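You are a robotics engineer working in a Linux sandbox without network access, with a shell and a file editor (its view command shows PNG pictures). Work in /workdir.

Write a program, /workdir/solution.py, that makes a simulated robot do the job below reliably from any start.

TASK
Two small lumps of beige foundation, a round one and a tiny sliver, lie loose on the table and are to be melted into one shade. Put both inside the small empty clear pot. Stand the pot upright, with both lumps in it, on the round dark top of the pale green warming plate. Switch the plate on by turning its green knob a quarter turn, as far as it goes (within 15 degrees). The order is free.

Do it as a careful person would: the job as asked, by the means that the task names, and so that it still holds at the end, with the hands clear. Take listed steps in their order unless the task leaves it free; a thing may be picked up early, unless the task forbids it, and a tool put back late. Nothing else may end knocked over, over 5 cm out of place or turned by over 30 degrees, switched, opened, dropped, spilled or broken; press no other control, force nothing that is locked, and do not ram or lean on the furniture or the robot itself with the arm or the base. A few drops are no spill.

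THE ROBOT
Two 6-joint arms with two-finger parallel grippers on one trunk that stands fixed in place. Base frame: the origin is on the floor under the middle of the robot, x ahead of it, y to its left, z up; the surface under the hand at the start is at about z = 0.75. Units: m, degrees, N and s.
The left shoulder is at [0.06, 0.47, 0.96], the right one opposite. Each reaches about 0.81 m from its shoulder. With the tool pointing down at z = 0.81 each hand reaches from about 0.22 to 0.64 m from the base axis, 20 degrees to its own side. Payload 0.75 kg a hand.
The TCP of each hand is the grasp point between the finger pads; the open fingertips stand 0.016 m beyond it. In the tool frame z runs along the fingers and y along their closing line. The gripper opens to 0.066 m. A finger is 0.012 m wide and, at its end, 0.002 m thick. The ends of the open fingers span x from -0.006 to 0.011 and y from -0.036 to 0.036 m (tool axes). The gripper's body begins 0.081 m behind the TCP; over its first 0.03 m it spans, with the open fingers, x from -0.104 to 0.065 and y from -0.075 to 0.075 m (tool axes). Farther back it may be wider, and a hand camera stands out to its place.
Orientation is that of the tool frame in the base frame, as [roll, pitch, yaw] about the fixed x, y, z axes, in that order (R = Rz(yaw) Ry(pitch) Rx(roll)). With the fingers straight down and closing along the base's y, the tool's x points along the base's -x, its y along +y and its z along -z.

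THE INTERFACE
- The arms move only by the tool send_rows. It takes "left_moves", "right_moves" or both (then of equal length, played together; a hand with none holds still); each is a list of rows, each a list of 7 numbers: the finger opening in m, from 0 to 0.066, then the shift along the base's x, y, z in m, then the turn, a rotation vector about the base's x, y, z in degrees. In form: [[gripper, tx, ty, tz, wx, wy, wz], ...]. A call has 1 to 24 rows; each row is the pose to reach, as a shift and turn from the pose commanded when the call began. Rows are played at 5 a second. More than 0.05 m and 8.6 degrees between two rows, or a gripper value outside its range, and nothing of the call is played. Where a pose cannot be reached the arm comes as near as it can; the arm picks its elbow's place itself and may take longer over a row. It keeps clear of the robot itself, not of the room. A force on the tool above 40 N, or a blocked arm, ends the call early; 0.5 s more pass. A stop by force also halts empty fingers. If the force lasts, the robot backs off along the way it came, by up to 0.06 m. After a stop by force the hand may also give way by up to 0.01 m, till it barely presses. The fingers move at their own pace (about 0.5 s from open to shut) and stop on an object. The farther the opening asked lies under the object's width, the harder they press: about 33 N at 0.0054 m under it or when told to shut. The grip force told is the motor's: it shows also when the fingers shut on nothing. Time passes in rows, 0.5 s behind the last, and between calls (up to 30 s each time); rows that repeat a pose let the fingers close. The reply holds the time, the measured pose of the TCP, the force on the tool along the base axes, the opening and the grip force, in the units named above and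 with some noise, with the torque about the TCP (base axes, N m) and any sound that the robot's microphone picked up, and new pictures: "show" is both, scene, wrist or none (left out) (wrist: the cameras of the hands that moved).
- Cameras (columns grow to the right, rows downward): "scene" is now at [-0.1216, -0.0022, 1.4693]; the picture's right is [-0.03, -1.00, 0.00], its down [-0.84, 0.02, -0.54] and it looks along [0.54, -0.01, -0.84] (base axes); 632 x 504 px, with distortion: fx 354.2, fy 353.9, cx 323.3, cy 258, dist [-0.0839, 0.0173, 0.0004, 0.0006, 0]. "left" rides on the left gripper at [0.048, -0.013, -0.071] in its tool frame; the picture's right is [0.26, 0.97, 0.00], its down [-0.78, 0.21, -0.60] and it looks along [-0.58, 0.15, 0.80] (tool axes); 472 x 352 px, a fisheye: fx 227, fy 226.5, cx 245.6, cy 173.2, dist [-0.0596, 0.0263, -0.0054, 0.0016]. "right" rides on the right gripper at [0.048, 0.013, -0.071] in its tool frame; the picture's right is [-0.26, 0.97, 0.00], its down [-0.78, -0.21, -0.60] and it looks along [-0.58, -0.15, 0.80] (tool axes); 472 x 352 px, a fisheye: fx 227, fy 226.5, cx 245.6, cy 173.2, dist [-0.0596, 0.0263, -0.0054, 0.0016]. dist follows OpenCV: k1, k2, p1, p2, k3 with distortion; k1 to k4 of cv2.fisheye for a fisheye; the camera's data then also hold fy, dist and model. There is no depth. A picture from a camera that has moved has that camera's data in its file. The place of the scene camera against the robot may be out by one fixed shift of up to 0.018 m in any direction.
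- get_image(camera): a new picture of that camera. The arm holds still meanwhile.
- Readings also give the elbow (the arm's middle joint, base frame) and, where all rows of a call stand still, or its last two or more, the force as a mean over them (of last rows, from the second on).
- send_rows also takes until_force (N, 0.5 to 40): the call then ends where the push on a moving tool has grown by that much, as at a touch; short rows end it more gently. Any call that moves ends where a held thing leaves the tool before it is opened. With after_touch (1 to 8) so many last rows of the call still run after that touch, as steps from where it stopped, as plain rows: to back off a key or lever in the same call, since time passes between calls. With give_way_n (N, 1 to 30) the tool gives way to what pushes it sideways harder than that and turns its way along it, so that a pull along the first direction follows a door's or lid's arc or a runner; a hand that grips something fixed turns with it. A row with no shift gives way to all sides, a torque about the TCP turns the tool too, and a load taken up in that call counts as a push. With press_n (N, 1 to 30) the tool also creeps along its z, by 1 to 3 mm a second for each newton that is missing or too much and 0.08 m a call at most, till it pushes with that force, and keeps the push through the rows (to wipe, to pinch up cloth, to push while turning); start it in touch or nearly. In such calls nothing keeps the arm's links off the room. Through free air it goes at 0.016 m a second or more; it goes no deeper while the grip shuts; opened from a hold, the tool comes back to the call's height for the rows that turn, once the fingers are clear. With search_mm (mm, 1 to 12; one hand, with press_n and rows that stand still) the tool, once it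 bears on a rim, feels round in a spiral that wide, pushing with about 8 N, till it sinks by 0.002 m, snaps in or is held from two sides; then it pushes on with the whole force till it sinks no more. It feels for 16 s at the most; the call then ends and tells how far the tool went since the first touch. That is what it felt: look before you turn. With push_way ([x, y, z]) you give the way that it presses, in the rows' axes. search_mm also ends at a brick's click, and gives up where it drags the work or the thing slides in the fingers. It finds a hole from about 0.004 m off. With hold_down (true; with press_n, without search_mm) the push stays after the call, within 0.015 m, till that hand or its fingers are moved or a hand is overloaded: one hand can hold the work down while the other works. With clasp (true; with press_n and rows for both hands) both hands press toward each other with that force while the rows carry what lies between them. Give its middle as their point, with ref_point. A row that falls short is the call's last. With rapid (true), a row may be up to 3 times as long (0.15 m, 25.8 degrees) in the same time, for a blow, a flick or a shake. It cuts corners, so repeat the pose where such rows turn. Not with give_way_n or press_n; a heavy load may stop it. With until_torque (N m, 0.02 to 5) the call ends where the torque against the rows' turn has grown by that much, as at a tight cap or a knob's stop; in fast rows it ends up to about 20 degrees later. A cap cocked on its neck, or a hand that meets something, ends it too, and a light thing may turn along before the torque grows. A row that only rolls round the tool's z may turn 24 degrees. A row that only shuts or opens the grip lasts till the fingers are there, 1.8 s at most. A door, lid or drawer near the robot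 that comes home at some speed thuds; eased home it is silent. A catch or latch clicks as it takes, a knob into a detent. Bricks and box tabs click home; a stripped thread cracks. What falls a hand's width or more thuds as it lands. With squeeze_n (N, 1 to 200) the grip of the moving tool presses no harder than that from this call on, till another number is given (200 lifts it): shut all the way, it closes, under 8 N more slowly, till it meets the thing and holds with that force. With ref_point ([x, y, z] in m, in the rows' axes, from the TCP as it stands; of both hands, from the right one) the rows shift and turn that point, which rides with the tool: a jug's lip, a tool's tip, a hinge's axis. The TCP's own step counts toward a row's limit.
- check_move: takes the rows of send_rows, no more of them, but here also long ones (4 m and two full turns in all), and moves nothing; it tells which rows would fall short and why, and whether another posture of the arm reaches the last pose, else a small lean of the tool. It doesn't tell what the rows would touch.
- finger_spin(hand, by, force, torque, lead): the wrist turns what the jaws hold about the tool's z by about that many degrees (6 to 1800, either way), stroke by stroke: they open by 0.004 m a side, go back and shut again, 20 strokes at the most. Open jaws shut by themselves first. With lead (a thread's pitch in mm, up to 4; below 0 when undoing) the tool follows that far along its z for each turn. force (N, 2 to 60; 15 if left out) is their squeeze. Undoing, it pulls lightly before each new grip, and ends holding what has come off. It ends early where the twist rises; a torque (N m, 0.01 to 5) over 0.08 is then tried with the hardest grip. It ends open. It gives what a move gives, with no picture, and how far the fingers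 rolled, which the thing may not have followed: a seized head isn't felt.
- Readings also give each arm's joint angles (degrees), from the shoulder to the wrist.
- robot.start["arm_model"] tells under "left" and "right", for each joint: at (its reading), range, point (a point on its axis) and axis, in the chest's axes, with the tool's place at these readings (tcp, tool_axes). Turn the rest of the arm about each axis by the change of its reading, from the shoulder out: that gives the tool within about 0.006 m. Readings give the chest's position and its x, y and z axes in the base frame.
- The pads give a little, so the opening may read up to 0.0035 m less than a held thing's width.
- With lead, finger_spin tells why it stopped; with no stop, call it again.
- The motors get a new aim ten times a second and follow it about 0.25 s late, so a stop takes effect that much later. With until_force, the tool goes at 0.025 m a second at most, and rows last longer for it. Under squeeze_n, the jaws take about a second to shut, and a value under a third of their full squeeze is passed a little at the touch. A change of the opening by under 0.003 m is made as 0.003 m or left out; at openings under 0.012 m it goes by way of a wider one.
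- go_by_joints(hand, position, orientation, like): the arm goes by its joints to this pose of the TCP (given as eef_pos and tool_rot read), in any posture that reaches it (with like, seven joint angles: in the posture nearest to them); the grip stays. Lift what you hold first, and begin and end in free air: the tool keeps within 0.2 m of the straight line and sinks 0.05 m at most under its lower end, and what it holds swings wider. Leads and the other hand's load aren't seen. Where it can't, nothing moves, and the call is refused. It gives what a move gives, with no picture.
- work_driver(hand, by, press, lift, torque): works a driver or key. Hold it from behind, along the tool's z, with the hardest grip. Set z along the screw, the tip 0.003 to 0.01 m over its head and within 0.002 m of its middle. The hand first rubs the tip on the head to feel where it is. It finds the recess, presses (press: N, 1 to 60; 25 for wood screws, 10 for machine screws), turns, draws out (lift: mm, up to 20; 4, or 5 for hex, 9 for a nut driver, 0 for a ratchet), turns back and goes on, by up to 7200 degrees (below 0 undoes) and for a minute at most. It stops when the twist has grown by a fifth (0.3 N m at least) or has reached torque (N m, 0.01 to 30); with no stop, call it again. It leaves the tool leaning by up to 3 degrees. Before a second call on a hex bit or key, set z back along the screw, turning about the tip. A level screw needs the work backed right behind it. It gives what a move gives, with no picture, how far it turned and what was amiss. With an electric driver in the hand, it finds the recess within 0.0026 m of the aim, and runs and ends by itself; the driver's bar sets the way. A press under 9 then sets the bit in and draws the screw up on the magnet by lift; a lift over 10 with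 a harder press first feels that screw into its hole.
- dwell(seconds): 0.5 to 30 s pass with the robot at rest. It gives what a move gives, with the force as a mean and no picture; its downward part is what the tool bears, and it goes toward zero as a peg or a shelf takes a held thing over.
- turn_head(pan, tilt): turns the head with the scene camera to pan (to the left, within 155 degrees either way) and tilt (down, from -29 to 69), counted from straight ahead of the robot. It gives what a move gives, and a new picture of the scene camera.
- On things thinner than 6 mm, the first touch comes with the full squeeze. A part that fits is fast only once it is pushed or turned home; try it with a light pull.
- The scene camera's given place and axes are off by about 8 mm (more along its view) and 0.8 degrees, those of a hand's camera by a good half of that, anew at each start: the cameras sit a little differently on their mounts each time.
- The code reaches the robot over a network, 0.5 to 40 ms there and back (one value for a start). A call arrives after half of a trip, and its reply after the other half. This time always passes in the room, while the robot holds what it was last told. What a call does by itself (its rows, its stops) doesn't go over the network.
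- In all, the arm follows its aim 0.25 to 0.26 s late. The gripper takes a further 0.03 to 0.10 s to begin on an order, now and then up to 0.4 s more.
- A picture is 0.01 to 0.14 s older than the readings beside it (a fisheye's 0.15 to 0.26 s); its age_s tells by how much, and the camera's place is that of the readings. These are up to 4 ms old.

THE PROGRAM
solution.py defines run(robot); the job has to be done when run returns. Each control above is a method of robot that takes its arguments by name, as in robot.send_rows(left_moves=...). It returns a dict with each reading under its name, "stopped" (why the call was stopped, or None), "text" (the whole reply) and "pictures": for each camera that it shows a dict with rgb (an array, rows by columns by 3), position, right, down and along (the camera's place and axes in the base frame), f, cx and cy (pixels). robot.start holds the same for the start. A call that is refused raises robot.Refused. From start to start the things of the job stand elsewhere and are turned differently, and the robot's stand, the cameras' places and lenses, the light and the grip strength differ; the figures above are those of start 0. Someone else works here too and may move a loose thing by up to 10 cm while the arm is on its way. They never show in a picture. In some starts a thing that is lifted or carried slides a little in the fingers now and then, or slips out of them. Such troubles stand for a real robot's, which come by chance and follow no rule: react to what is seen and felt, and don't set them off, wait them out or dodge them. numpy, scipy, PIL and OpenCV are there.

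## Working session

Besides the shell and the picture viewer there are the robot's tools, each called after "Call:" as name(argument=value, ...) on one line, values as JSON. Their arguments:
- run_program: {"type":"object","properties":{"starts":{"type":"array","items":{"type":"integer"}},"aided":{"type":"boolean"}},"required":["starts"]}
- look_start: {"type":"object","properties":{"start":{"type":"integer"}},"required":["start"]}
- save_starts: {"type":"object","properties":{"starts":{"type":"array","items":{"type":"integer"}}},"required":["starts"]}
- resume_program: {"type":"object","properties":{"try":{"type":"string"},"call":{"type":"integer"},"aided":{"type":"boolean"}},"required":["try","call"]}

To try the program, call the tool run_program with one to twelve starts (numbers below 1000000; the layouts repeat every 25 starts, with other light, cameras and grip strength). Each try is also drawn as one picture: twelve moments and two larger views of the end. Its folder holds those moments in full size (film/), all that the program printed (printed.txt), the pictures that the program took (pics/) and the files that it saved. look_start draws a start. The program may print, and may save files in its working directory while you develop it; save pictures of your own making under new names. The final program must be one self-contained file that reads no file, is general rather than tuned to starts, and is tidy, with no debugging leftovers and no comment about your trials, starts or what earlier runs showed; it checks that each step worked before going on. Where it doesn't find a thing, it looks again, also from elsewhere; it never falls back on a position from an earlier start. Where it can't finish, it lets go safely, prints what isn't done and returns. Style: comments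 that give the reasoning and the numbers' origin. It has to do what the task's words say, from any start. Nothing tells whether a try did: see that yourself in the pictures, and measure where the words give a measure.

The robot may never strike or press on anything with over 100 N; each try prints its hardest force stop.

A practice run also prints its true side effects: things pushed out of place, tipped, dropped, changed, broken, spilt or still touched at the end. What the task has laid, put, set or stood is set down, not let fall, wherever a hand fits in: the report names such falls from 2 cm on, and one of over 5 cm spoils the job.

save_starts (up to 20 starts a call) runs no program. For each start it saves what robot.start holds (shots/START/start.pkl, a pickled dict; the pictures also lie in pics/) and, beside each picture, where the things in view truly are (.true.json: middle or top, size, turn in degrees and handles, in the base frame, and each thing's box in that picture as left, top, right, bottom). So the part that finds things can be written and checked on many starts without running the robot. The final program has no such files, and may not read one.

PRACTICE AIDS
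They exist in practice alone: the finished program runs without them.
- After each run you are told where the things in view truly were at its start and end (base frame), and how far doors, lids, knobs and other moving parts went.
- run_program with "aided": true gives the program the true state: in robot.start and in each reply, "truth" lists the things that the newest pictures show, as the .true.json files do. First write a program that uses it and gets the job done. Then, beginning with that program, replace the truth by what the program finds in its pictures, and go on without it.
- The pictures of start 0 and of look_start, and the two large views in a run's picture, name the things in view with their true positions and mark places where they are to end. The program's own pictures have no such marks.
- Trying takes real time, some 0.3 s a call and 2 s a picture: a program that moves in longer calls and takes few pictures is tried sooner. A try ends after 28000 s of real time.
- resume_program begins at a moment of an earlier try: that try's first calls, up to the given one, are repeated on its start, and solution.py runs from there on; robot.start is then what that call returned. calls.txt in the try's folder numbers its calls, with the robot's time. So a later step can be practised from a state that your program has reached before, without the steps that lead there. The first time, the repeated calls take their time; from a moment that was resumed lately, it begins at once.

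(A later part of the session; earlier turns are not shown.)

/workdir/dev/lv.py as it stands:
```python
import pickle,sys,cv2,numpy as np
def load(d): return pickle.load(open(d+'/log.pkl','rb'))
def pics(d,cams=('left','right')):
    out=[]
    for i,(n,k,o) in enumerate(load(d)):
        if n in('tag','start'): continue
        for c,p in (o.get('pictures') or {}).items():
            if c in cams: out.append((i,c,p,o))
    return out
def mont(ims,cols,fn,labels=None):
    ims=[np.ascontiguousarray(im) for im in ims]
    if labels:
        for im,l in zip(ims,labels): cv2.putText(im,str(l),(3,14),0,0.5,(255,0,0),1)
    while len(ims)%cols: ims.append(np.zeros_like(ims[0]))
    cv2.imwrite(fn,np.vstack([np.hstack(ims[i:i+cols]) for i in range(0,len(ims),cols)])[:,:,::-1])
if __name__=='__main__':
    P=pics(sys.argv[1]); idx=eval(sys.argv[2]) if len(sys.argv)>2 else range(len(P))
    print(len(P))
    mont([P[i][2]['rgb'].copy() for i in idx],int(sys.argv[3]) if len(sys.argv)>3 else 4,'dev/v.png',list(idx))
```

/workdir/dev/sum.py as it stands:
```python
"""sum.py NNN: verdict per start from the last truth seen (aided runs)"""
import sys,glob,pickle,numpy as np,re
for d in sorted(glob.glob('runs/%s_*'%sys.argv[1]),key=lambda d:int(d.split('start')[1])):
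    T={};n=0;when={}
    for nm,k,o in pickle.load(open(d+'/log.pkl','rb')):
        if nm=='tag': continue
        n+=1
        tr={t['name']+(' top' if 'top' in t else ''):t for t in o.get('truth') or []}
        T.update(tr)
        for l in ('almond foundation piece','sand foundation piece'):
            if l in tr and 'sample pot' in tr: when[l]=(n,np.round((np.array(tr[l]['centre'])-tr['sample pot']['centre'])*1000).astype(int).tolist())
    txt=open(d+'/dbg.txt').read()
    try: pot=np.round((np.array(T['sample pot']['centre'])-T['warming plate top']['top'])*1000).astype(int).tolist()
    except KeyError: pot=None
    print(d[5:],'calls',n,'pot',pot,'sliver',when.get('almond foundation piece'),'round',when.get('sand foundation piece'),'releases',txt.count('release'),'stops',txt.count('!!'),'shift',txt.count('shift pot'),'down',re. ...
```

Call:
run_program(starts=[48,52,53,59,60,63,64,65,66,67,68,69], aided=true)

```text
start 48: the program ran to its end; ended at 448 s after 301 calls; force stops 0; side effects: none; picture: runs/042_start48/film.png
truly, at the start (base frame, m): almond foundation piece middle [0.319, 0.15, 0.753]; sample pot middle [0.337, 0.122, 0.758], turned 38.0 degrees; sand foundation piece middle [0.339, 0.07, 0.756]; warming plate top [0.818, 0.279, 0.774], turned -113.0 degrees; warming plate knob middle [0.747, 0.275, 0.779], turned to 0.0 degrees (shut 0.0, open 90.0); foundation brush middle [0.485, 0.253, 0.757], turned 88.0 degrees; small lip brush middle [0.515, 0.241, 0.754], turned 93.0 degrees; metal tamper middle [0.575, 0.17, 0.775], turned -90.0 degrees; green cosmetic spatula middle [0.539, -0.017, 0.756], turned 6.0 degrees
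truly, at the end (base frame, m): sample pot middle [0.786, 0.276, 0.783], turned 67.0 degrees; sand foundation piece middle [0.782, 0.274, 0.783]; warming plate top [0.793, 0.276, 0.774], turned -122.0 degrees; warming plate knob middle [0.722, 0.283, 0.779], turned to 90.0 degrees (shut 0.0, open 90.0); foundation brush middle [0.485, 0.253, 0.757], turned 88.0 degrees; small lip brush middle [0.515, 0.241, 0.754], turned 93.0 degrees
truly, parts that move: warming plate knob turns from 0 (shut) to 90 (open) degrees: 0 at the start, 0 to 90 on the way, 90 at the end; palette lid turns from 0 (shut) to 175 (open) degrees: -0 at the start, -0 to -0 on the way, -0 at the end; sand foundation slides from 0 (shut) to 15 (open) mm: -0 at the start, -0 to -0 on the way, -0 at the end; sand stick twist base turns from 0 (shut) to 900 (open) degrees: -0 at the start, -0 to -0 on the way, -0 at the end; top organiser drawer slides from 0 (shut) to 90 (open) mm: 0 at the start, 0 to 0 on the way, 0 at the end; middle organiser drawer slides from 0 (shut) to 90 (open) mm: 0 at the start, 0 to 0 on the way, 0 at the end; bottom organiser drawer slides from 0 (shut) to 90 (open) mm: 0 at the start, 0 to 0 on the way, 0 at the end

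start 52: the program ran to its end; ended at 426 s after 275 calls; force stops 0; side effects: none; picture: runs/042_start52/film.png
truly, at the start (base frame, m): almond foundation piece middle [0.269, 0.05, 0.753]; sample pot middle [0.318, 0.127, 0.758], turned 134.0 degrees; sand foundation piece middle [0.288, -0.03, 0.756]; warming plate top [0.769, 0.179, 0.774], turned -170.0 degrees; warming plate knob middle [0.726, 0.236, 0.779], turned to 0.0 degrees (shut 0.0, open 90.0); green cosmetic spatula middle [0.489, -0.117, 0.756], turned 6.0 degrees; metal tamper middle [0.525, 0.07, 0.775], turned -90.0 degrees; foundation brush middle [0.435, 0.153, 0.757], turned 88.0 degrees; small lip brush middle [0.466, 0.14, 0.754], turned 93.0 degrees; palette lid middle [0.64, -0.15, 0.762], turned to -0.0 degrees (shut 0.0, open 175.0); black makeup palette middle [0.64, -0.15, 0.756], turned -89.0 degrees; sand cream pan middle [0.662, -0.123, 0.756], turned -90.0 degrees; sand foundation stick middle [0.613, -0.278, 0.784], turned 90.0 degrees; white work board middle [0.57, -0.295, 0.751], turned -88.0 degrees; cocoa cream pan middle [0.691, -0.121, 0.756], turned -90.0 degrees; amber cream pan middle [0.692, -0.15, 0.756], turned -90.0 degrees
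truly, at the end (base frame, m): sample pot middle [0.75, 0.19, 0.783], turned 166.0 degrees; sand foundation piece middle [0.747, 0.193, 0.783]; warming plate top [0.751, 0.188, 0.774], turned -173.0 degrees; warming plate knob middle [0.712, 0.248, 0.779], turned to 90.0 degrees (shut 0.0, open 90.0); amber foundation stick middle [0.622, -0.429, 0.784], turned 90.0 degrees; chestnut foundation stick middle [0.626, -0.465, 0.784], turned 90.0 degrees; toffee foundation stick middle [0.617, -0.394, 0.784], turned 90.0 degrees; cocoa foundation stick middle [0.63, -0.506, 0.784], turned 90.0 degrees; honey foundation stick middle [0.62, -0.36, 0.784], turned 90.0 degrees
truly, parts that move: warming plate knob turns from 0 (shut) to 90 (open) degrees: 0 at the start, 0 to 90 on the way, 90 at the end; palette lid turns from 0 (shut) to 175 (open) degrees: -0 at the start, -0 to -0 on the way, -0 at the end; sand stick twist base turns from 0 (shut) to 900 (open) degrees: -0 at the start, -0 to -0 on the way, -0 at the end; sand foundation slides from 0 (shut) to 15 (open) mm: -0 at the start, -0 to -0 on the way, -0 at the end; amber foundation slides from 0 (shut) to 15 (open) mm: -0 at the start, -0 to -0 on the way, -0 at the end; top organiser drawer slides from 0 (shut) to 90 (open) mm: 0 at the start, 0 to 0 on the way, 0 at the end; middle organiser drawer slides from 0 (shut) to 90 (open) mm: 0 at the start, 0 to 0 on the way, 0 at the end; bottom organiser drawer slides from 0 (shut) to 90 (open) mm: 0 at the start, 0 to 0 on the way, 0 at the end

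start 53: the program ran to its end; ended at 437 s after 296 calls; force stops 3, the hardest at 40 N; side effects: none; picture: runs/042_start53/film.png
truly, at the start (base frame, m): sample pot middle [0.263, 0.076, 0.758], turned -145.0 degrees; sand foundation piece middle [0.339, 0.02, 0.756]; warming plate top [0.819, 0.229, 0.774], turned -179.0 degrees; warming plate knob middle [0.785, 0.292, 0.779], turned to 0.0 degrees (shut 0.0, open 90.0); foundation brush middle [0.485, 0.203, 0.757], turned 88.0 degrees; small lip brush middle [0.516, 0.19, 0.754], turned 93.0 degrees; metal tamper middle [0.575, 0.12, 0.775], turned -90.0 degrees; green cosmetic spatula middle [0.539, -0.067, 0.756], turned 6.0 degrees
truly, at the end (base frame, m): sample pot middle [0.769, 0.25, 0.783], turned -103.0 degrees; sand foundation piece middle [0.77, 0.25, 0.784]; warming plate top [0.781, 0.245, 0.774], turned -173.0 degrees; warming plate knob middle [0.742, 0.304, 0.779], turned to 90.0 degrees (shut 0.0, open 90.0); foundation brush middle [0.485, 0.203, 0.757], turned 88.0 degrees
truly, parts that move: warming plate knob turns from 0 (shut) to 90 (open) degrees: 0 at the start, 0 to 90 on the way, 90 at the end; palette lid turns from 0 (shut) to 175 (open) degrees: -0 at the start, -0 to -0 on the way, -0 at the end; sand stick twist base turns from 0 (shut) to 900 (open) degrees: -0 at the start, -0 to -0 on the way, -0 at the end; top organiser drawer slides from 0 (shut) to 90 (open) mm: 0 at the start, 0 to 0 on the way, 0 at the end; middle organiser drawer slides from 0 (shut) to 90 (open) mm: 0 at the start, 0 to 0 on the way, 0 at the end; bottom organiser drawer slides from 0 (shut) to 90 (open) mm: 0 at the start, 0 to 0 on the way, 0 at the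 end

start 59: the program ran to its end; ended at 356 s after 233 calls; force stops 0; side effects: none; picture: runs/042_start59/film.png
truly, at the start (base frame, m): almond foundation piece middle [0.269, 0.1, 0.753]; sample pot middle [0.431, 0.026, 0.758], turned 107.0 degrees; sand foundation piece middle [0.289, 0.02, 0.756]; warming plate top [0.769, 0.229, 0.774], turned -173.0 degrees; warming plate knob middle [0.729, 0.289, 0.779], turned to 0.0 degrees (shut 0.0, open 90.0); foundation brush middle [0.435, 0.203, 0.757], turned 88.0 degrees; green cosmetic spatula middle [0.489, -0.067, 0.756], turned 6.0 degrees; small lip brush middle [0.465, 0.191, 0.754], turned 93.0 degrees; metal tamper middle [0.525, 0.12, 0.775], turned -90.0 degrees; white work board middle [0.57, -0.245, 0.751], turned -88.0 degrees; sand foundation stick middle [0.613, -0.227, 0.784], turned 90.0 degrees; palette lid middle [0.64, -0.1, 0.762], turned to -0.0 degrees (shut 0.0, open 175.0); black makeup palette middle [0.64, -0.1, 0.756], turned -89.0 degrees; almond foundation stick middle [0.616, -0.27, 0.784], turned 90.0 degrees; sand cream pan middle [0.662, -0.073, 0.756], turned -90.0 degrees; honey foundation middle [0.62, -0.309, 0.797], slid to -0.0 (shut 0.0, open 0.015)
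truly, at the end (base frame, m): almond foundation piece middle [0.771, 0.23, 0.782]; sample pot middle [0.762, 0.226, 0.783], turned 140.0 degrees; sand foundation piece middle [0.759, 0.223, 0.783]; warming plate top [0.77, 0.225, 0.774], turned -172.0 degrees; warming plate knob middle [0.729, 0.283, 0.779], turned to 90.0 degrees (shut 0.0, open 90.0); foundation brush middle [0.435, 0.203, 0.757], turned 88.0 degrees; cocoa foundation stick middle [0.63, -0.456, 0.784], turned 90.0 degrees; chestnut foundation stick middle [0.627, -0.415, 0.784], turned 90.0 degrees; small lip brush middle [0.465, 0.191, 0.754], turned 93.0 degrees; amber foundation stick middle [0.623, -0.379, 0.784], turned 90.0 degrees
truly, parts that move: warming plate knob turns from 0 (shut) to 90 (open) degrees: 0 at the start, 0 to 90 on the way, 90 at the end; palette lid turns from 0 (shut) to 175 (open) degrees: -0 at the start, -0 to -0 on the way, -0 at the end; honey foundation slides from 0 (shut) to 15 (open) mm: -0 at the start, -0 to -0 on the way, -0 at the end; cocoa foundation slides from 0 (shut) to 15 (open) mm: -0 at the start, -0 to -0 on the way, -0 at the end; chestnut foundation slides from 0 (shut) to 15 (open) mm: -0 at the start, -0 to -0 on the way, -0 at the end; amber foundation slides from 0 (shut) to 15 (open) mm: -0 at the start, -0 to -0 on the way, -0 at the end; toffee foundation slides from 0 (shut) to 15 (open) mm: -0 at the start, -0 to -0 on the way, -0 at the end; sand stick twist base turns from 0 (shut) to 900 (open) degrees: -0 at the start, -0 to -0 on the way, -0 at the end

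start 60: the program ran to its end; ended at 369 s after 247 calls; force stops 0; side effects: none; picture: runs/042_start60/film.png
truly, at the start (base frame, m): almond foundation piece middle [0.269, 0.05, 0.753]; sample pot middle [0.451, -0.031, 0.758], turned 126.0 degrees; sand foundation piece middle [0.289, -0.03, 0.756]; warming plate top [0.769, 0.179, 0.774], turned -160.0 degrees; warming plate knob middle [0.717, 0.228, 0.779], turned to 0.0 degrees (shut 0.0, open 90.0); foundation brush middle [0.435, 0.153, 0.757], turned 88.0 degrees; small lip brush middle [0.465, 0.141, 0.754], turned 93.0 degrees; metal tamper middle [0.525, 0.07, 0.775], turned -90.0 degrees; green cosmetic spatula middle [0.489, -0.117, 0.756], turned 6.0 degrees
truly, at the end (base frame, m): sample pot middle [0.744, 0.19, 0.783], turned 154.0 degrees; sand foundation piece middle [0.74, 0.191, 0.783]; warming plate top [0.748, 0.187, 0.774], turned -159.0 degrees; warming plate knob middle [0.695, 0.235, 0.779], turned to 89.5 degrees (shut 0.0, open 90.0); amber foundation stick middle [0.623, -0.429, 0.784], turned 90.0 degrees; toffee foundation stick middle [0.617, -0.394, 0.784], turned 90.0 degrees; chestnut foundation stick middle [0.627, -0.465, 0.784], turned 90.0 degrees; cocoa foundation stick middle [0.63, -0.506, 0.784], turned 90.0 degrees; honey foundation stick middle [0.62, -0.359, 0.784], turned 90.0 degrees
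truly, parts that move: warming plate knob turns from 0 (shut) to 90 (open) degrees: 0 at the start, 0 to 90 on the way, 89.5 at the end; palette lid turns from 0 (shut) to 175 (open) degrees: -0 at the start, -0 to -0 on the way, -0 at the end; sand stick twist base turns from 0 (shut) to 900 (open) degrees: -0 at the start, -0 to -0 on the way, -0 at the end; sand foundation slides from 0 (shut) to 15 (open) mm: -0 at the start, -0 to -0 on the way, -0 at the end; top organiser drawer slides from 0 (shut) to 90 (open) mm: 0 at the start, 0 to 0 on the way, 0 at the end; middle organiser drawer slides from 0 (shut) to 90 (open) mm: 0 at the start, 0 to 0 on the way, 0 at the end; bottom organiser drawer slides from 0 (shut) to 90 (open) mm: 0 at the start, 0 to 0 on the way, 0 at the end

start 63: the program ran to its end; ended at 310 s after 216 calls; force stops 0; side effects: none; picture: runs/042_start63/film.png
truly, at the start (base frame, m): almond foundation piece middle [0.269, 0.15, 0.753]; sample pot middle [0.383, 0.228, 0.758], turned 61.0 degrees; sand foundation piece middle [0.289, 0.07, 0.756]; warming plate top [0.604, 0.334, 0.774], turned -69.0 degrees; warming plate knob middle [0.556, 0.281, 0.779], turned to 0.0 degrees (shut 0.0, open 90.0); green cosmetic spatula middle [0.489, -0.017, 0.756], turned 6.0 degrees; foundation brush middle [0.435, 0.253, 0.757], turned 88.0 degrees; small lip brush middle [0.465, 0.241, 0.754], turned 93.0 degrees; warming plate middle [0.591, 0.329, 0.762], turned -69.0 degrees; metal tamper middle [0.525, 0.17, 0.775], turned -90.0 degrees; palette lid middle [0.64, -0.05, 0.762], turned to -0.0 degrees (shut 0.0, open 175.0); white work board middle [0.57, -0.195, 0.751], turned -88.0 degrees; brush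 cup middle [0.75, 0.43, 0.795], turned -90.0 degrees; black makeup palette middle [0.64, -0.05, 0.756], turned -89.0 degrees; sand foundation stick middle [0.613, -0.177, 0.784], turned 90.0 degrees; sand cream pan middle [0.662, -0.023, 0.756], turned -90.0 degrees
truly, at the end (base frame, m): sample pot middle [0.597, 0.334, 0.783], turned 83.0 degrees; sand foundation piece middle [0.595, 0.334, 0.783]; warming plate top [0.604, 0.332, 0.774], turned -70.0 degrees; warming plate knob middle [0.555, 0.28, 0.779], turned to 90.0 degrees (shut 0.0, open 90.0); foundation brush middle [0.435, 0.253, 0.757], turned 88.0 degrees; small lip brush middle [0.465, 0.241, 0.754], turned 93.0 degrees; cocoa foundation stick middle [0.63, -0.406, 0.784], turned 90.0 degrees; black hand towel middle [0.582, -0.618, 0.757], its own corners [[0.452, -0.454, 0.755], [0.453, -0.761, 0.755], [0.461, -0.757, 0.76], [0.463, -0.452, 0.76]], 53% lying open
truly, parts that move: warming plate knob turns from 0 (shut) to 90 (open) degrees: 0 at the start, 0 to 90 on the way, 90 at the end; palette lid turns from 0 (shut) to 175 (open) degrees: -0 at the start, -0 to -0 on the way, -0 at the end; sand stick twist base turns from 0 (shut) to 900 (open) degrees: -0 at the start, -0 to -0 on the way, -0 at the end; sand foundation slides from 0 (shut) to 15 (open) mm: -0 at the start, -0 to -0 on the way, -0 at the end; top organiser drawer slides from 0 (shut) to 90 (open) mm: 0 at the start, 0 to 0 on the way, 0 at the end; middle organiser drawer slides from 0 (shut) to 90 (open) mm: 0 at the start, 0 to 0 on the way, 0 at the end; bottom organiser drawer slides from 0 (shut) to 90 (open) mm: 0 at the start, 0 to 0 on the way, 0 at the end

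start 64: the program ran to its end; ended at 683 s after 430 calls; force stops 0; side effects: none; picture: runs/042_start64/film.png
truly, at the start (base frame, m): almond foundation piece middle [0.319, 0.15, 0.753]; sample pot middle [0.285, 0.199, 0.758], turned 172.0 degrees; sand foundation piece middle [0.339, 0.07, 0.756]; warming plate top [0.706, 0.251, 0.774], turned -103.0 degrees; warming plate knob middle [0.637, 0.234, 0.779], turned to 0.0 degrees (shut 0.0, open 90.0); foundation brush middle [0.485, 0.253, 0.757], turned 88.0 degrees; small lip brush middle [0.516, 0.24, 0.754], turned 93.0 degrees; green cosmetic spatula middle [0.539, -0.017, 0.756], turned 6.0 degrees; metal tamper middle [0.575, 0.17, 0.775], turned -90.0 degrees; warming plate middle [0.693, 0.254, 0.762], turned -103.0 degrees
truly, at the end (base frame, m): sample pot middle [0.708, 0.244, 0.783], turned -155.0 degrees; sand foundation piece middle [0.707, 0.239, 0.783]; warming plate top [0.707, 0.245, 0.774], turned -103.0 degrees; warming plate knob middle [0.638, 0.228, 0.779], turned to 90.0 degrees (shut 0.0, open 90.0); foundation brush middle [0.485, 0.253, 0.757], turned 88.0 degrees; small lip brush middle [0.516, 0.24, 0.754], turned 93.0 degrees
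truly, parts that move: warming plate knob turns from 0 (shut) to 90 (open) degrees: 0 at the start, 0 to 90 on the way, 90 at the end; palette lid turns from 0 (shut) to 175 (open) degrees: -0 at the start, -0 to -0 on the way, -0 at the end; sand foundation slides from 0 (shut) to 15 (open) mm: -0 at the start, -0 to -0 on the way, -0 at the end; top organiser drawer slides from 0 (shut) to 90 (open) mm: 0 at the start, 0 to 0 on the way, 0 at the end; middle organiser drawer slides from 0 (shut) to 90 (open) mm: 0 at the start, 0 to 0 on the way, 0 at the end; bottom organiser drawer slides from 0 (shut) to 90 (open) mm: 0 at the start, 0 to 0 on the way, 0 at the end
Setback: the sliver sticks to the fingers

start 65: the program ran to its end; ended at 469 s after 311 calls; force stops 1, the hardest at 40 N; side effects: none; picture: runs/042_start65/film.png
truly, at the start (base frame, m): almond foundation piece middle [0.269, 0.1, 0.753]; sample pot middle [0.377, 0.152, 0.758], turned 158.0 degrees; sand foundation piece middle [0.289, 0.02, 0.756]; warming plate top [0.769, 0.229, 0.774], turned -160.0 degrees; warming plate knob middle [0.717, 0.278, 0.779], turned to 0.0 degrees (shut 0.0, open 90.0); green cosmetic spatula middle [0.489, -0.067, 0.756], turned 6.0 degrees; metal tamper middle [0.525, 0.12, 0.775], turned -90.0 degrees; foundation brush middle [0.435, 0.203, 0.757], turned 88.0 degrees; small lip brush middle [0.466, 0.19, 0.754], turned 93.0 degrees; palette lid middle [0.64, -0.1, 0.762], turned to -0.0 degrees (shut 0.0, open 175.0); black makeup palette middle [0.64, -0.1, 0.756], turned -89.0 degrees
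truly, at the end (base frame, m): sample pot middle [0.758, 0.239, 0.783], turned -176.0 degrees; sand foundation piece middle [0.757, 0.242, 0.783]; warming plate top [0.759, 0.235, 0.774], turned -163.0 degrees; warming plate knob middle [0.71, 0.287, 0.779], turned to 90.0 degrees (shut 0.0, open 90.0); foundation brush middle [0.435, 0.203, 0.757], turned 88.0 degrees; cocoa foundation stick middle [0.63, -0.456, 0.784], turned 90.0 degrees; chestnut foundation stick middle [0.626, -0.415, 0.784], turned 90.0 degrees; small lip brush middle [0.466, 0.19, 0.754], turned 93.0 degrees; amber foundation stick middle [0.623, -0.379, 0.784], turned 90.0 degrees; toffee foundation stick middle [0.617, -0.344, 0.784], turned 90.0 degrees
truly, parts that move: warming plate knob turns from 0 (shut) to 90 (open) degrees: 0 at the start, 0 to 90 on the way, 90 at the end; palette lid turns from 0 (shut) to 175 (open) degrees: -0 at the start, -0 to -0 on the way, -0 at the end; sand stick twist base turns from 0 (shut) to 900 (open) degrees: -0 at the start, -0 to -0 on the way, -0 at the end; top organiser drawer slides from 0 (shut) to 90 (open) mm: 0 at the start, 0 to 0 on the way, 0 at the end; middle organiser drawer slides from 0 (shut) to 90 (open) mm: 0 at the start, 0 to 0 on the way, 0 at the end; bottom organiser drawer slides from 0 (shut) to 90 (open) mm: 0 at the start, 0 to 0 on the way, 0 at the end

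start 66: the program ran to its end; ended at 315 s after 209 calls; force stops 0; side effects: none; picture: runs/042_start66/film.png
truly, at the start (base frame, m): almond foundation piece middle [0.269, 0.1, 0.753]; sample pot middle [0.388, 0.052, 0.758], turned -162.0 degrees; sand foundation piece middle [0.289, 0.02, 0.756]; warming plate top [0.713, 0.237, 0.774], turned -86.0 degrees; warming plate knob middle [0.652, 0.2, 0.779], turned to 0.0 degrees (shut 0.0, open 90.0); foundation brush middle [0.435, 0.203, 0.757], turned 88.0 degrees; small lip brush middle [0.465, 0.191, 0.754], turned 93.0 degrees; green cosmetic spatula middle [0.489, -0.067, 0.756], turned 6.0 degrees; metal tamper middle [0.525, 0.12, 0.775], turned -90.0 degrees; palette lid middle [0.64, -0.1, 0.762], turned to -0.0 degrees (shut 0.0, open 175.0); white work board middle [0.57, -0.245, 0.751], turned -88.0 degrees; sand foundation stick middle [0.613, -0.227, 0.784], turned 90.0 degrees; black makeup palette middle [0.64, -0.1, 0.756], turned -89.0 degrees; warming plate middle [0.7, 0.236, 0.762], turned -86.0 degrees; sand cream pan middle [0.662, -0.073, 0.756], turned -90.0 degrees; almond foundation stick middle [0.616, -0.27, 0.784], turned 90.0 degrees
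truly, at the end (base frame, m): sample pot middle [0.712, 0.235, 0.783], turned -133.0 degrees; sand foundation piece middle [0.71, 0.234, 0.784]; warming plate top [0.713, 0.237, 0.774], turned -88.0 degrees; warming plate knob middle [0.65, 0.203, 0.779], turned to 89.4 degrees (shut 0.0, open 90.0); foundation brush middle [0.435, 0.203, 0.757], turned 88.0 degrees; small lip brush middle [0.465, 0.191, 0.754], turned 93.0 degrees; cocoa foundation stick middle [0.63, -0.456, 0.784], turned 90.0 degrees; chestnut foundation stick middle [0.627, -0.415, 0.784], turned 90.0 degrees; amber foundation stick middle [0.623, -0.379, 0.784], turned 90.0 degrees
truly, parts that move: warming plate knob turns from 0 (shut) to 90 (open) degrees: 0 at the start, 0 to 89.5 on the way, 89.4 at the end; palette lid turns from 0 (shut) to 175 (open) degrees: -0 at the start, -0 to -0 on the way, -0 at the end; sand stick twist base turns from 0 (shut) to 900 (open) degrees: -0 at the start, -0 to -0 on the way, -0 at the end; top organiser drawer slides from 0 (shut) to 90 (open) mm: 0 at the start, 0 to 0 on the way, 0 at the end; middle organiser drawer slides from 0 (shut) to 90 (open) mm: 0 at the start, 0 to 0 on the way, 0 at the end; bottom organiser drawer slides from 0 (shut) to 90 (open) mm: 0 at the start, 0 to 0 on the way, 0 at the end

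start 67: the program ran to its end; ended at 389 s after 265 calls; force stops 0; side effects: none; picture: runs/042_start67/film.png
truly, at the start (base frame, m): almond foundation piece middle [0.319, 0.1, 0.753]; sample pot middle [0.334, 0.078, 0.758], turned 110.0 degrees; sand foundation piece middle [0.339, 0.02, 0.756]; warming plate top [0.719, 0.198, 0.774], turned -111.0 degrees; warming plate knob middle [0.648, 0.191, 0.779], turned to 0.0 degrees (shut 0.0, open 90.0); green cosmetic spatula middle [0.539, -0.067, 0.756], turned 6.0 degrees; foundation brush middle [0.485, 0.203, 0.757], turned 88.0 degrees; metal tamper middle [0.575, 0.12, 0.775], turned -90.0 degrees; small lip brush middle [0.516, 0.19, 0.754], turned 93.0 degrees; white work board middle [0.62, -0.245, 0.751], turned -88.0 degrees
truly, at the end (base frame, m): sample pot middle [0.717, 0.192, 0.783], turned 143.0 degrees; sand foundation piece middle [0.714, 0.19, 0.785]; warming plate top [0.722, 0.192, 0.774], turned -112.0 degrees; warming plate knob middle [0.651, 0.186, 0.779], turned to 90.0 degrees (shut 0.0, open 90.0); foundation brush middle [0.485, 0.203, 0.757], turned 88.0 degrees
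truly, parts that move: warming plate knob turns from 0 (shut) to 90 (open) degrees: 0 at the start, 0 to 90 on the way, 90 at the end; palette lid turns from 0 (shut) to 175 (open) degrees: -0 at the start, -0 to -0 on the way, -0 at the end; sand stick twist base turns from 0 (shut) to 900 (open) degrees: -0 at the start, -0 to -0 on the way, -0 at the end; top organiser drawer slides from 0 (shut) to 90 (open) mm: 0 at the start, 0 to 0 on the way, 0 at the end; middle organiser drawer slides from 0 (shut) to 90 (open) mm: 0 at the start, 0 to 0 on the way, 0 at the end; bottom organiser drawer slides from 0 (shut) to 90 (open) mm: 0 at the start, 0 to 0 on the way, 0 at the end; sand foundation slides from 0 (shut) to 15 (open) mm: -0 at the start, -0 to -0 on the way, -0 at the end

start 68: the program ran to its end; ended at 396 s after 254 calls; force stops 0; side effects: none; picture: runs/042_start68/film.png
truly, at the start (base frame, m): almond foundation piece middle [0.269, 0.1, 0.753]; sample pot middle [0.331, 0.134, 0.758], turned 93.0 degrees; sand foundation piece middle [0.289, 0.02, 0.756]; warming plate top [0.769, 0.229, 0.774], turned -74.0 degrees; warming plate knob middle [0.716, 0.18, 0.779], turned to 0.0 degrees (shut 0.0, open 90.0); foundation brush middle [0.435, 0.203, 0.757], turned 88.0 degrees; green cosmetic spatula middle [0.489, -0.067, 0.756], turned 6.0 degrees; small lip brush middle [0.465, 0.191, 0.754], turned 93.0 degrees; metal tamper middle [0.525, 0.12, 0.775], turned -90.0 degrees; brush cup middle [0.75, 0.38, 0.795], turned -90.0 degrees; palette lid middle [0.64, -0.1, 0.762], turned to -0.0 degrees (shut 0.0, open 175.0); black makeup palette middle [0.64, -0.1, 0.756], turned -89.0 degrees; sand cream pan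 middle [0.662, -0.073, 0.756], turned -90.0 degrees; white work board middle [0.57, -0.245, 0.751], turned -88.0 degrees; warming plate middle [0.756, 0.225, 0.762], turned -74.0 degrees; sand foundation stick middle [0.613, -0.227, 0.784], turned 90.0 degrees
truly, at the end (base frame, m): sample pot middle [0.757, 0.227, 0.783], turned 124.0 degrees; sand foundation piece middle [0.754, 0.229, 0.786]; warming plate top [0.76, 0.227, 0.774], turned -84.0 degrees; warming plate knob middle [0.7, 0.188, 0.779], turned to 90.0 degrees (shut 0.0, open 90.0); foundation brush middle [0.435, 0.203, 0.757], turned 88.0 degrees; chestnut foundation stick middle [0.627, -0.415, 0.784], turned 90.0 degrees; cocoa foundation stick middle [0.63, -0.456, 0.784], turned 90.0 degrees; small lip brush middle [0.465, 0.191, 0.754], turned 93.0 degrees; amber foundation stick middle [0.623, -0.379, 0.784], turned 90.0 degrees; toffee foundation stick middle [0.617, -0.344, 0.784], turned 90.0 degrees
truly, parts that move: warming plate knob turns from 0 (shut) to 90 (open) degrees: 0 at the start, 0 to 90 on the way, 90 at the end; palette lid turns from 0 (shut) to 175 (open) degrees: -0 at the start, -0 to -0 on the way, -0 at the end; sand stick twist base turns from 0 (shut) to 900 (open) degrees: -0 at the start, -0 to -0 on the way, -0 at the end; top organiser drawer slides from 0 (shut) to 90 (open) mm: 0 at the start, 0 to 0 on the way, 0 at the end; middle organiser drawer slides from 0 (shut) to 90 (open) mm: 0 at the start, 0 to 0 on the way, 0 at the end; bottom organiser drawer slides from 0 (shut) to 90 (open) mm: 0 at the start, 0 to 0 on the way, 0 at the end

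start 69: the program ran to its end; ended at 331 s after 211 calls; force stops 0; side effects: none; picture: runs/042_start69/film.png
truly, at the start (base frame, m): almond foundation piece middle [0.269, 0.2, 0.753]; sample pot middle [0.328, 0.059, 0.758], turned -141.0 degrees; sand foundation piece middle [0.289, 0.12, 0.756]; warming plate top [0.769, 0.329, 0.774], turned -124.0 degrees; warming plate knob middle [0.698, 0.338, 0.779], turned to 0.0 degrees (shut 0.0, open 90.0); foundation brush middle [0.435, 0.303, 0.757], turned 88.0 degrees; small lip brush middle [0.466, 0.29, 0.754], turned 93.0 degrees; green cosmetic spatula middle [0.489, 0.033, 0.756], turned 6.0 degrees; metal tamper middle [0.525, 0.22, 0.775], turned -90.0 degrees; white work board middle [0.57, -0.145, 0.751], turned -88.0 degrees; sand foundation stick middle [0.613, -0.128, 0.784], turned 90.0 degrees; palette lid middle [0.64, 0.0, 0.762], turned to -0.0 degrees (shut 0.0, open 175.0); almond foundation stick middle [0.616, -0.17, 0.784], turned 90.0 degrees; black makeup palette middle [0.64, 0.0, 0.756], turned -89.0 degrees
truly, at the end (base frame, m): sample pot middle [0.767, 0.329, 0.783], turned -90.0 degrees; sand foundation piece middle [0.765, 0.325, 0.783]; warming plate top [0.77, 0.328, 0.774], turned -126.0 degrees; warming plate knob middle [0.699, 0.34, 0.779], turned to 90.0 degrees (shut 0.0, open 90.0); foundation brush middle [0.435, 0.303, 0.757], turned 88.0 degrees; small lip brush middle [0.466, 0.29, 0.754], turned 93.0 degrees; black hand towel middle [0.582, -0.568, 0.757], its own corners [[0.452, -0.404, 0.755], [0.453, -0.711, 0.755], [0.461, -0.707, 0.76], [0.463, -0.403, 0.76]], 53% lying open; metal tamper middle [0.525, 0.22, 0.775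], turned -90.0 degrees; white work board middle [0.581, -0.575, 0.751], turned -88.0 degrees; scale cover middle [0.344, -0.85, 0.822], turned to 115.0 degrees (shut 0.0, open 115.0)
truly, parts that move: warming plate knob turns from 0 (shut) to 90 (open) degrees: 0 at the start, 0 to 90 on the way, 90 at the end; palette lid turns from 0 (shut) to 175 (open) degrees: -0 at the start, -0 to -0 on the way, -0 at the end; scale cover turns from 0 (shut) to 115 (open) degrees: 115 at the start, 115 to 115 on the way, 115 at the end; top organiser drawer slides from 0 (shut) to 90 (open) mm: 0 at the start, 0 to 0 on the way, 0 at the end; middle organiser drawer slides from 0 (shut) to 90 (open) mm: 0 at the start, 0 to 0 on the way, 0 at the end; bottom organiser drawer slides from 0 (shut) to 90 (open) mm: 0 at the start, 0 to 0 on the way, 0 at the end
```

```bash
cd /workdir; python dev/sum.py 042; cat runs/042_start64/dbg.txt | cut -c1-170 | sed -n 28,150p
```

```text
042_start48 calls 302 pot [-7, 0, 9] sliver (260, [8, -6, -1]) round (302, [-4, -2, 0]) releases 3 stops 0 shift 1 down ['0.4', '1.7'] []
042_start52 calls 276 pot [-1, 2, 9] sliver (276, [-4, -8, 1]) round (276, [-3, 3, 0]) releases 5 stops 0 shift 0 down ['3.0'] []
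042_start53 calls 297 pot [-12, 5, 9] sliver (251, [-5, -9, -1]) round (297, [1, 0, 1]) releases 3 stops 3 shift 1 down ['2.3', '0.7'] []
042_start59 calls 234 pot [-8, 1, 9] sliver (234, [9, 4, -1]) round (234, [-3, -3, 0]) releases 3 stops 0 shift 0 down ['-1.8'] []
042_start60 calls 248 pot [-4, 3, 9] sliver (202, [1, -8, -4]) round (248, [-4, 1, 0]) releases 3 stops 0 shift 0 down ['3.0'] []
042_start63 calls 217 pot [-7, 2, 9] sliver (217, [7, -6, -3]) round (217, [-2, 0, 0]) releases 2 stops 0 shift 0 down ['-5.2'] []
042_start64 calls 431 pot [1, -1, 9] sliver (413, [3, 10, -3]) round (431, [-1, -5, 0]) releases 19 stops 0 shift 0 down ['7.1'] [('[208]', 'the sliver sticks to the fingers')]
042_start65 calls 312 pot [-1, 4, 9] sliver (272, [-5, -7, -3]) round (312, [-1, 3, 0]) releases 6 stops 1 shift 1 down ['0.3', '4.1'] []
042_start66 calls 210 pot [-1, -2, 9] sliver (210, [6, 7, -3]) round (210, [-2, -1, 1]) releases 2 stops 0 shift 0 down ['0.2'] []
042_start67 calls 266 pot [-5, 0, 9] sliver (266, [5, 5, -3]) round (266, [-3, -2, 2]) releases 3 stops 0 shift 1 down ['2.0', '-2.1'] []
042_start68 calls 255 pot [-3, 0, 9] sliver (255, [3, -3, -5]) round (255, [-3, 2, 3]) releases 5 stops 0 shift 0 down ['0.6'] []
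042_start69 calls 212 pot [-3, 1, 9] sliver (212, [5, 8, 0]) round (212, [-2, -4, 0]) releases 2 stops 0 shift 0 down ['6.7'] []
[65] knob [ -6.9 -12.9  -1.1] 0.68 0.043 disc [ -7.6 -16.    2.5] 0.56 69.7
[65] turned 92 90.0 -103.0 [707. 245. 774.]
[69] pot ['0.82'] [277. 193. 750.]
[70] in pot 0 [] 0 [0. 0. 0.] true [ 34. -49.   3.] [  54. -129.    6.]
[72] sliver [312.2 142.9 753. ] [3.2 9.2] 1.00 175
[77] sliver [311.7 143.2 753. ] [4.1 9.9] 1.00 177
[85] touch [754.6 753.  751.4 751.1 750.9 750.8 750.8]
[87] down 44.75 [ 1.  -1.2  3. ] 11.1
[89] grip sliver -40 90 6.8 0.3 [ 0.  -0.5  0.7]
[90] lifted 6.8 0.2
[91] in fingers sliver 34.5 gap 6.8 true z 797.0
[96] pot ['0.85'] [296.5 103.9 750. ]
[98] pot ['0.78'] [297.3 103.7 750. ]
[100] last look
[101] pot ['0.46'] [296.3 103.5 750. ]
[101] release [-0.8  0.2  0.4] 6.8 dip 90
[105] in fingers sliver 21.0 gap 12.7 true z 755.0
[111] release [ 0.8 -0.4  0.3] 3.4 dip 90
[115] in fingers sliver 15.0 gap 12.4 true z 755.0
[121] release [-0.1 -0.4  0.1] 2.8 dip 90
[125] in fingers sliver 15.75 gap 12.7 true z 755.0
[131] release [ 0.4 -0.5 -0.6] 3.4 dip 90
[135] in fingers sliver 16.25 gap 12.4 true z 755.0
[141] release [ 0.7 -0.9  0.3] 2.8 dip 90
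[145] in fingers sliver 12.75 gap 12.7 true z 755.0
[151] release [0.1 0.4 0.4] 1.5 dip 90
[155] in fingers sliver 12.5 gap 12.4 true z 755.0
[164] release [-0.3  0.2 -0.1] 2.8 dip 90
[168] in fingers sliver 18.0 gap 12.7 true z 755.0
[175] release [ 0.6  0.1 -0.3] 1.5 dip 90
[179] in fingers sliver 11.75 gap 12.4 true z 755.0
[186] release [ 0.3 -0.8  0.2] 0.9 dip 90
[190] in fingers sliver 10.5 gap 13.0 true z 755.0
[196] release [-0.4  0.3  0.3] 1.9 dip 90
[200] in fingers sliver 10.75 gap 12.7 true z 755.0
[208] SETBACK the sliver sticks to the fingers
[211] release [-0.5  0.8 -0.6] 0.0 dip 90
[215] in fingers sliver 0.0 gap 12.1 true z 755.0
[217] in fingers sliver 12.5 gap 54.6 true z 755.0
[219] in fingers sliver 3.5 gap 54.6 true z 755.0
[227] release [-0.3 -0.2 -0.2] 2.2 dip 90
[231] in fingers sliver 0.0 gap 12.1 true z 755.0
[233] in fingers sliver 12.5 gap 54.9 true z 755.0
[235] in fingers sliver 2.5 gap 54.9 true z 755.0
[242] release [ 0.4 -0.9 -0.4] 2.5 dip 90
[246] in fingers sliver 0.0 gap 12.4 true z 755.0
[248] in fingers sliver 11.5 gap 55.2 true z 755.0
[250] in fingers sliver 2.75 gap 55.2 true z 755.0
[261] release [0.8 0.2 0.3] 2.5 dip 90
[265] in fingers sliver 0.0 gap 12.4 true z 755.0
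[267] in fingers sliver 12.25 gap 54.9 true z 755.0
[269] in fingers sliver 2.5 gap 54.9 true z 755.0
[279] release [-0.   0.4 -0.6] 3.1 dip 90
[283] in fingers sliver 0.0 gap 12.1 true z 755.0
[285] in fingers sliver 12.75 gap 55.2 true z 755.0
[287] in fingers sliver 2.25 gap 55.2 true z 755.0
[295] release [ 0.6 -0.  -0.4] 2.5 dip 90
[299] in fingers sliver 0.0 gap 12.4 true z 755.0
[301] in fingers sliver 13.0 gap 55.2 true z 755.0
[303] in fingers sliver 2.5 gap 55.2 true z 755.0
[312] release [0.5 0.7 0.5] 1.2 dip 90
[316] in fingers sliver 0.0 gap 12.1 true z 755.0
[318] in fingers sliver 12.5 gap 55.2 true z 755.0
[320] in fingers sliver 2.25 gap 55.2 true z 755.0
[327] release [ 0.6  0.1 -0.3] 2.5 dip 90
[331] in fingers sliver 0.0 gap 12.4 true z 755.0
[333] in fingers sliver 12.5 gap 55.2 true z 755.0
[335] in fingers sliver 0.25 gap 55.2 true z 755.0
[340] survey 0 [('round', [330.0, 62.0]), ('sliver', [307.0, 111.0]), ('pot', [296.0, 106.0])] [[706.0, 240.0], [636.0, 223.0]]
[342] pot ['0.68'] [297.3 105.5 750. ]
[349] in pot 44.75 [41.0, 25.0, 44.75] 0 [8.6 4.2 6.9] true [8. 5. 5.] [ 32. -42.   6.]
[351] round [329.6  62.5 756. ] [14.4 15.9] 1.00 177
[356] round [329.4  63.  756. ] [15.2 17.2] 1.00 177
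[364] touch [753.3 753.3 750.3 750.3 750.2 750.2 750.2]
[366] down 228.25 [ 0.1 -1.4  5.9] 16.3
[368] grip round 0 90 14.6 1.2 [ 0.2  0.2 -0.3]
[369] lifted 14.6 1.0
[370] in fingers round 111.5 gap 14.6 true z 801.0
[372] pot ['0.80'] [297.3 105.3 750. ]
[372] in fingers round 103.75 gap 14.6 true z 802.0
[374] last look
[375] pot ['0.32'] [297.7 106.1 750. ]
[375] release [ 0.7 -0.4 -0.3] 14.6 dip 90
[379] in fingers round 0.0 gap 20.5 true z 759.0
[381] in fingers round 0.0 gap 54.6 true z 759.0
[384] pot ['0.78'] [298.7 106.1 750. ]
[391] in pot 246.0 [240.25, 237.5, 246.0] 0 [-1.3 -1.5 10.7] true [8. 5. 5.] [-3. -3.  9.]
[396] pot ['0.74'] [299.1 104.7 750. ]
[405] touch [756.2 754.7 752.6 752.7 752.7 752.9 752.9]
[408] grip pot 0 59 29.8 10.1 [-0.9 -1.   0.5]
[409] lifted 29.8 10.1
[413] disc [-1.1  1.7  2.9] 0.56
[419] touch [789.6 785.  784.5 784.5 784.4 784.4]
[420] set down 7.1 [1.2 1.4 7.1] 29.8 [-20.6   72.93  32.77   3.9   42.9   -0.3 ]
[428] knob [ -7.5 -11.5  -0.5] 0.69 0.042 disc [ -9.3 -14.    4.3] 0.60 68.7
[428] turned 94 90.0 -103.0 [707. 245. 774.]
[429] check 158.5 [ 4.5 -5.8  9. ] true [ 1. -1.  9.]
```

```bash
cd /workdir; cat dev/cv.py; python dev/cv.py 042_start64 "[101,105,115,200,217,219]" 3
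```

```text
"""cv.py RUN calls [cols] [crop]: pictures by call number"""
import sys,pickle,cv2,numpy as np
sys.path.insert(0,'/workdir/dev')
from lv import mont
L=[e for e in pickle.load(open(sys.argv[1]+'/log.pkl','rb')) if e[0]!='tag']
ims=[];lab=[]
for i in eval(sys.argv[2]):
    while not L[i][2].get('pictures'): i+=1
    c,p=list(L[i][2]['pictures'].items())[0]; im=p['rgb']
    if c=='scene': im=cv2.resize(im[140:340,140:408],(472,352),interpolation=cv2.INTER_CUBIC)
    if len(sys.argv)>4: im=cv2.resize(im[50:200,170:330],None,fx=2,fy=2,interpolation=cv2.INTER_CUBIC)
    ims.append(im.copy()); lab.append(i)
mont(ims,int(sys.argv[3]) if len(sys.argv)>3 else 4,'dev/v.png',lab)Traceback (most recent call last):
  File "/workdir/dev/cv.py", line 5, in <module>
    L=[e for e in pickle.load(open(sys.argv[1]+'/log.pkl','rb')) if e[0]!='tag']
                              ~~~~^^^^^^^^^^^^^^^^^^^^^^^^^^^^^
FileNotFoundError: [Errno 2] No such file or directory: '042_start64/log.pkl'
```

View /workdir/dev/v.png

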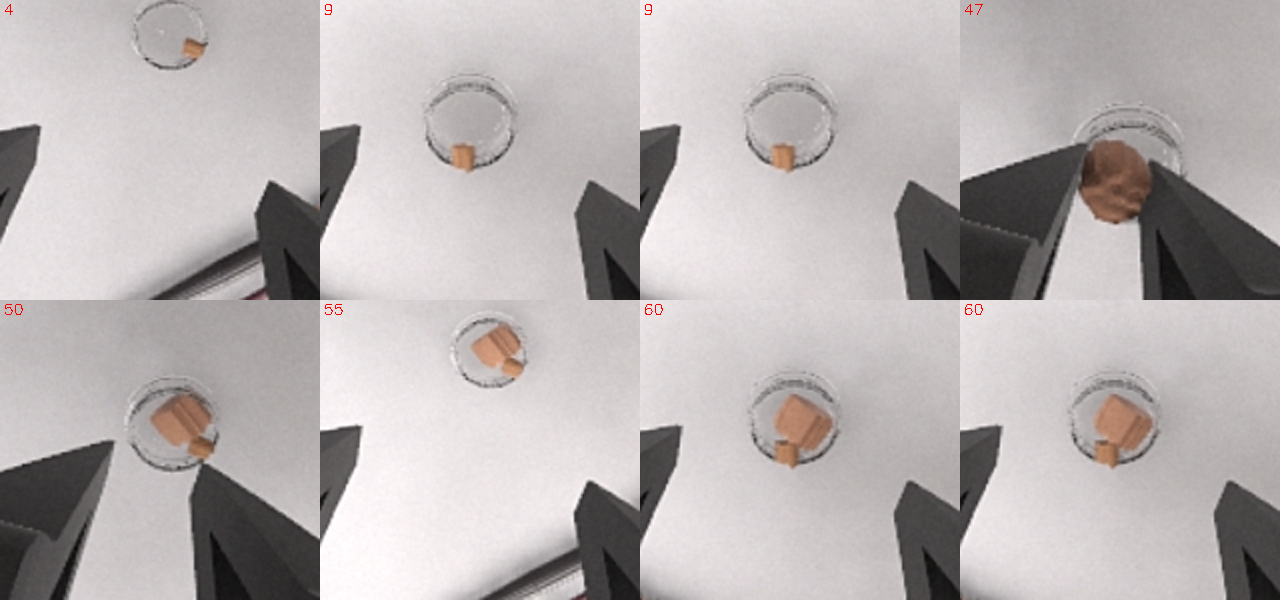

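```bash
cd /workdir; python dev/cv.py runs/042_start64 "[101,105,115,200,215,217,219,335]" 4 1; cp dev/v.png dev/m0.png; python dev/cv.py runs/042_start64 "[105,217,219]" 3
```

```text
(no output)
```

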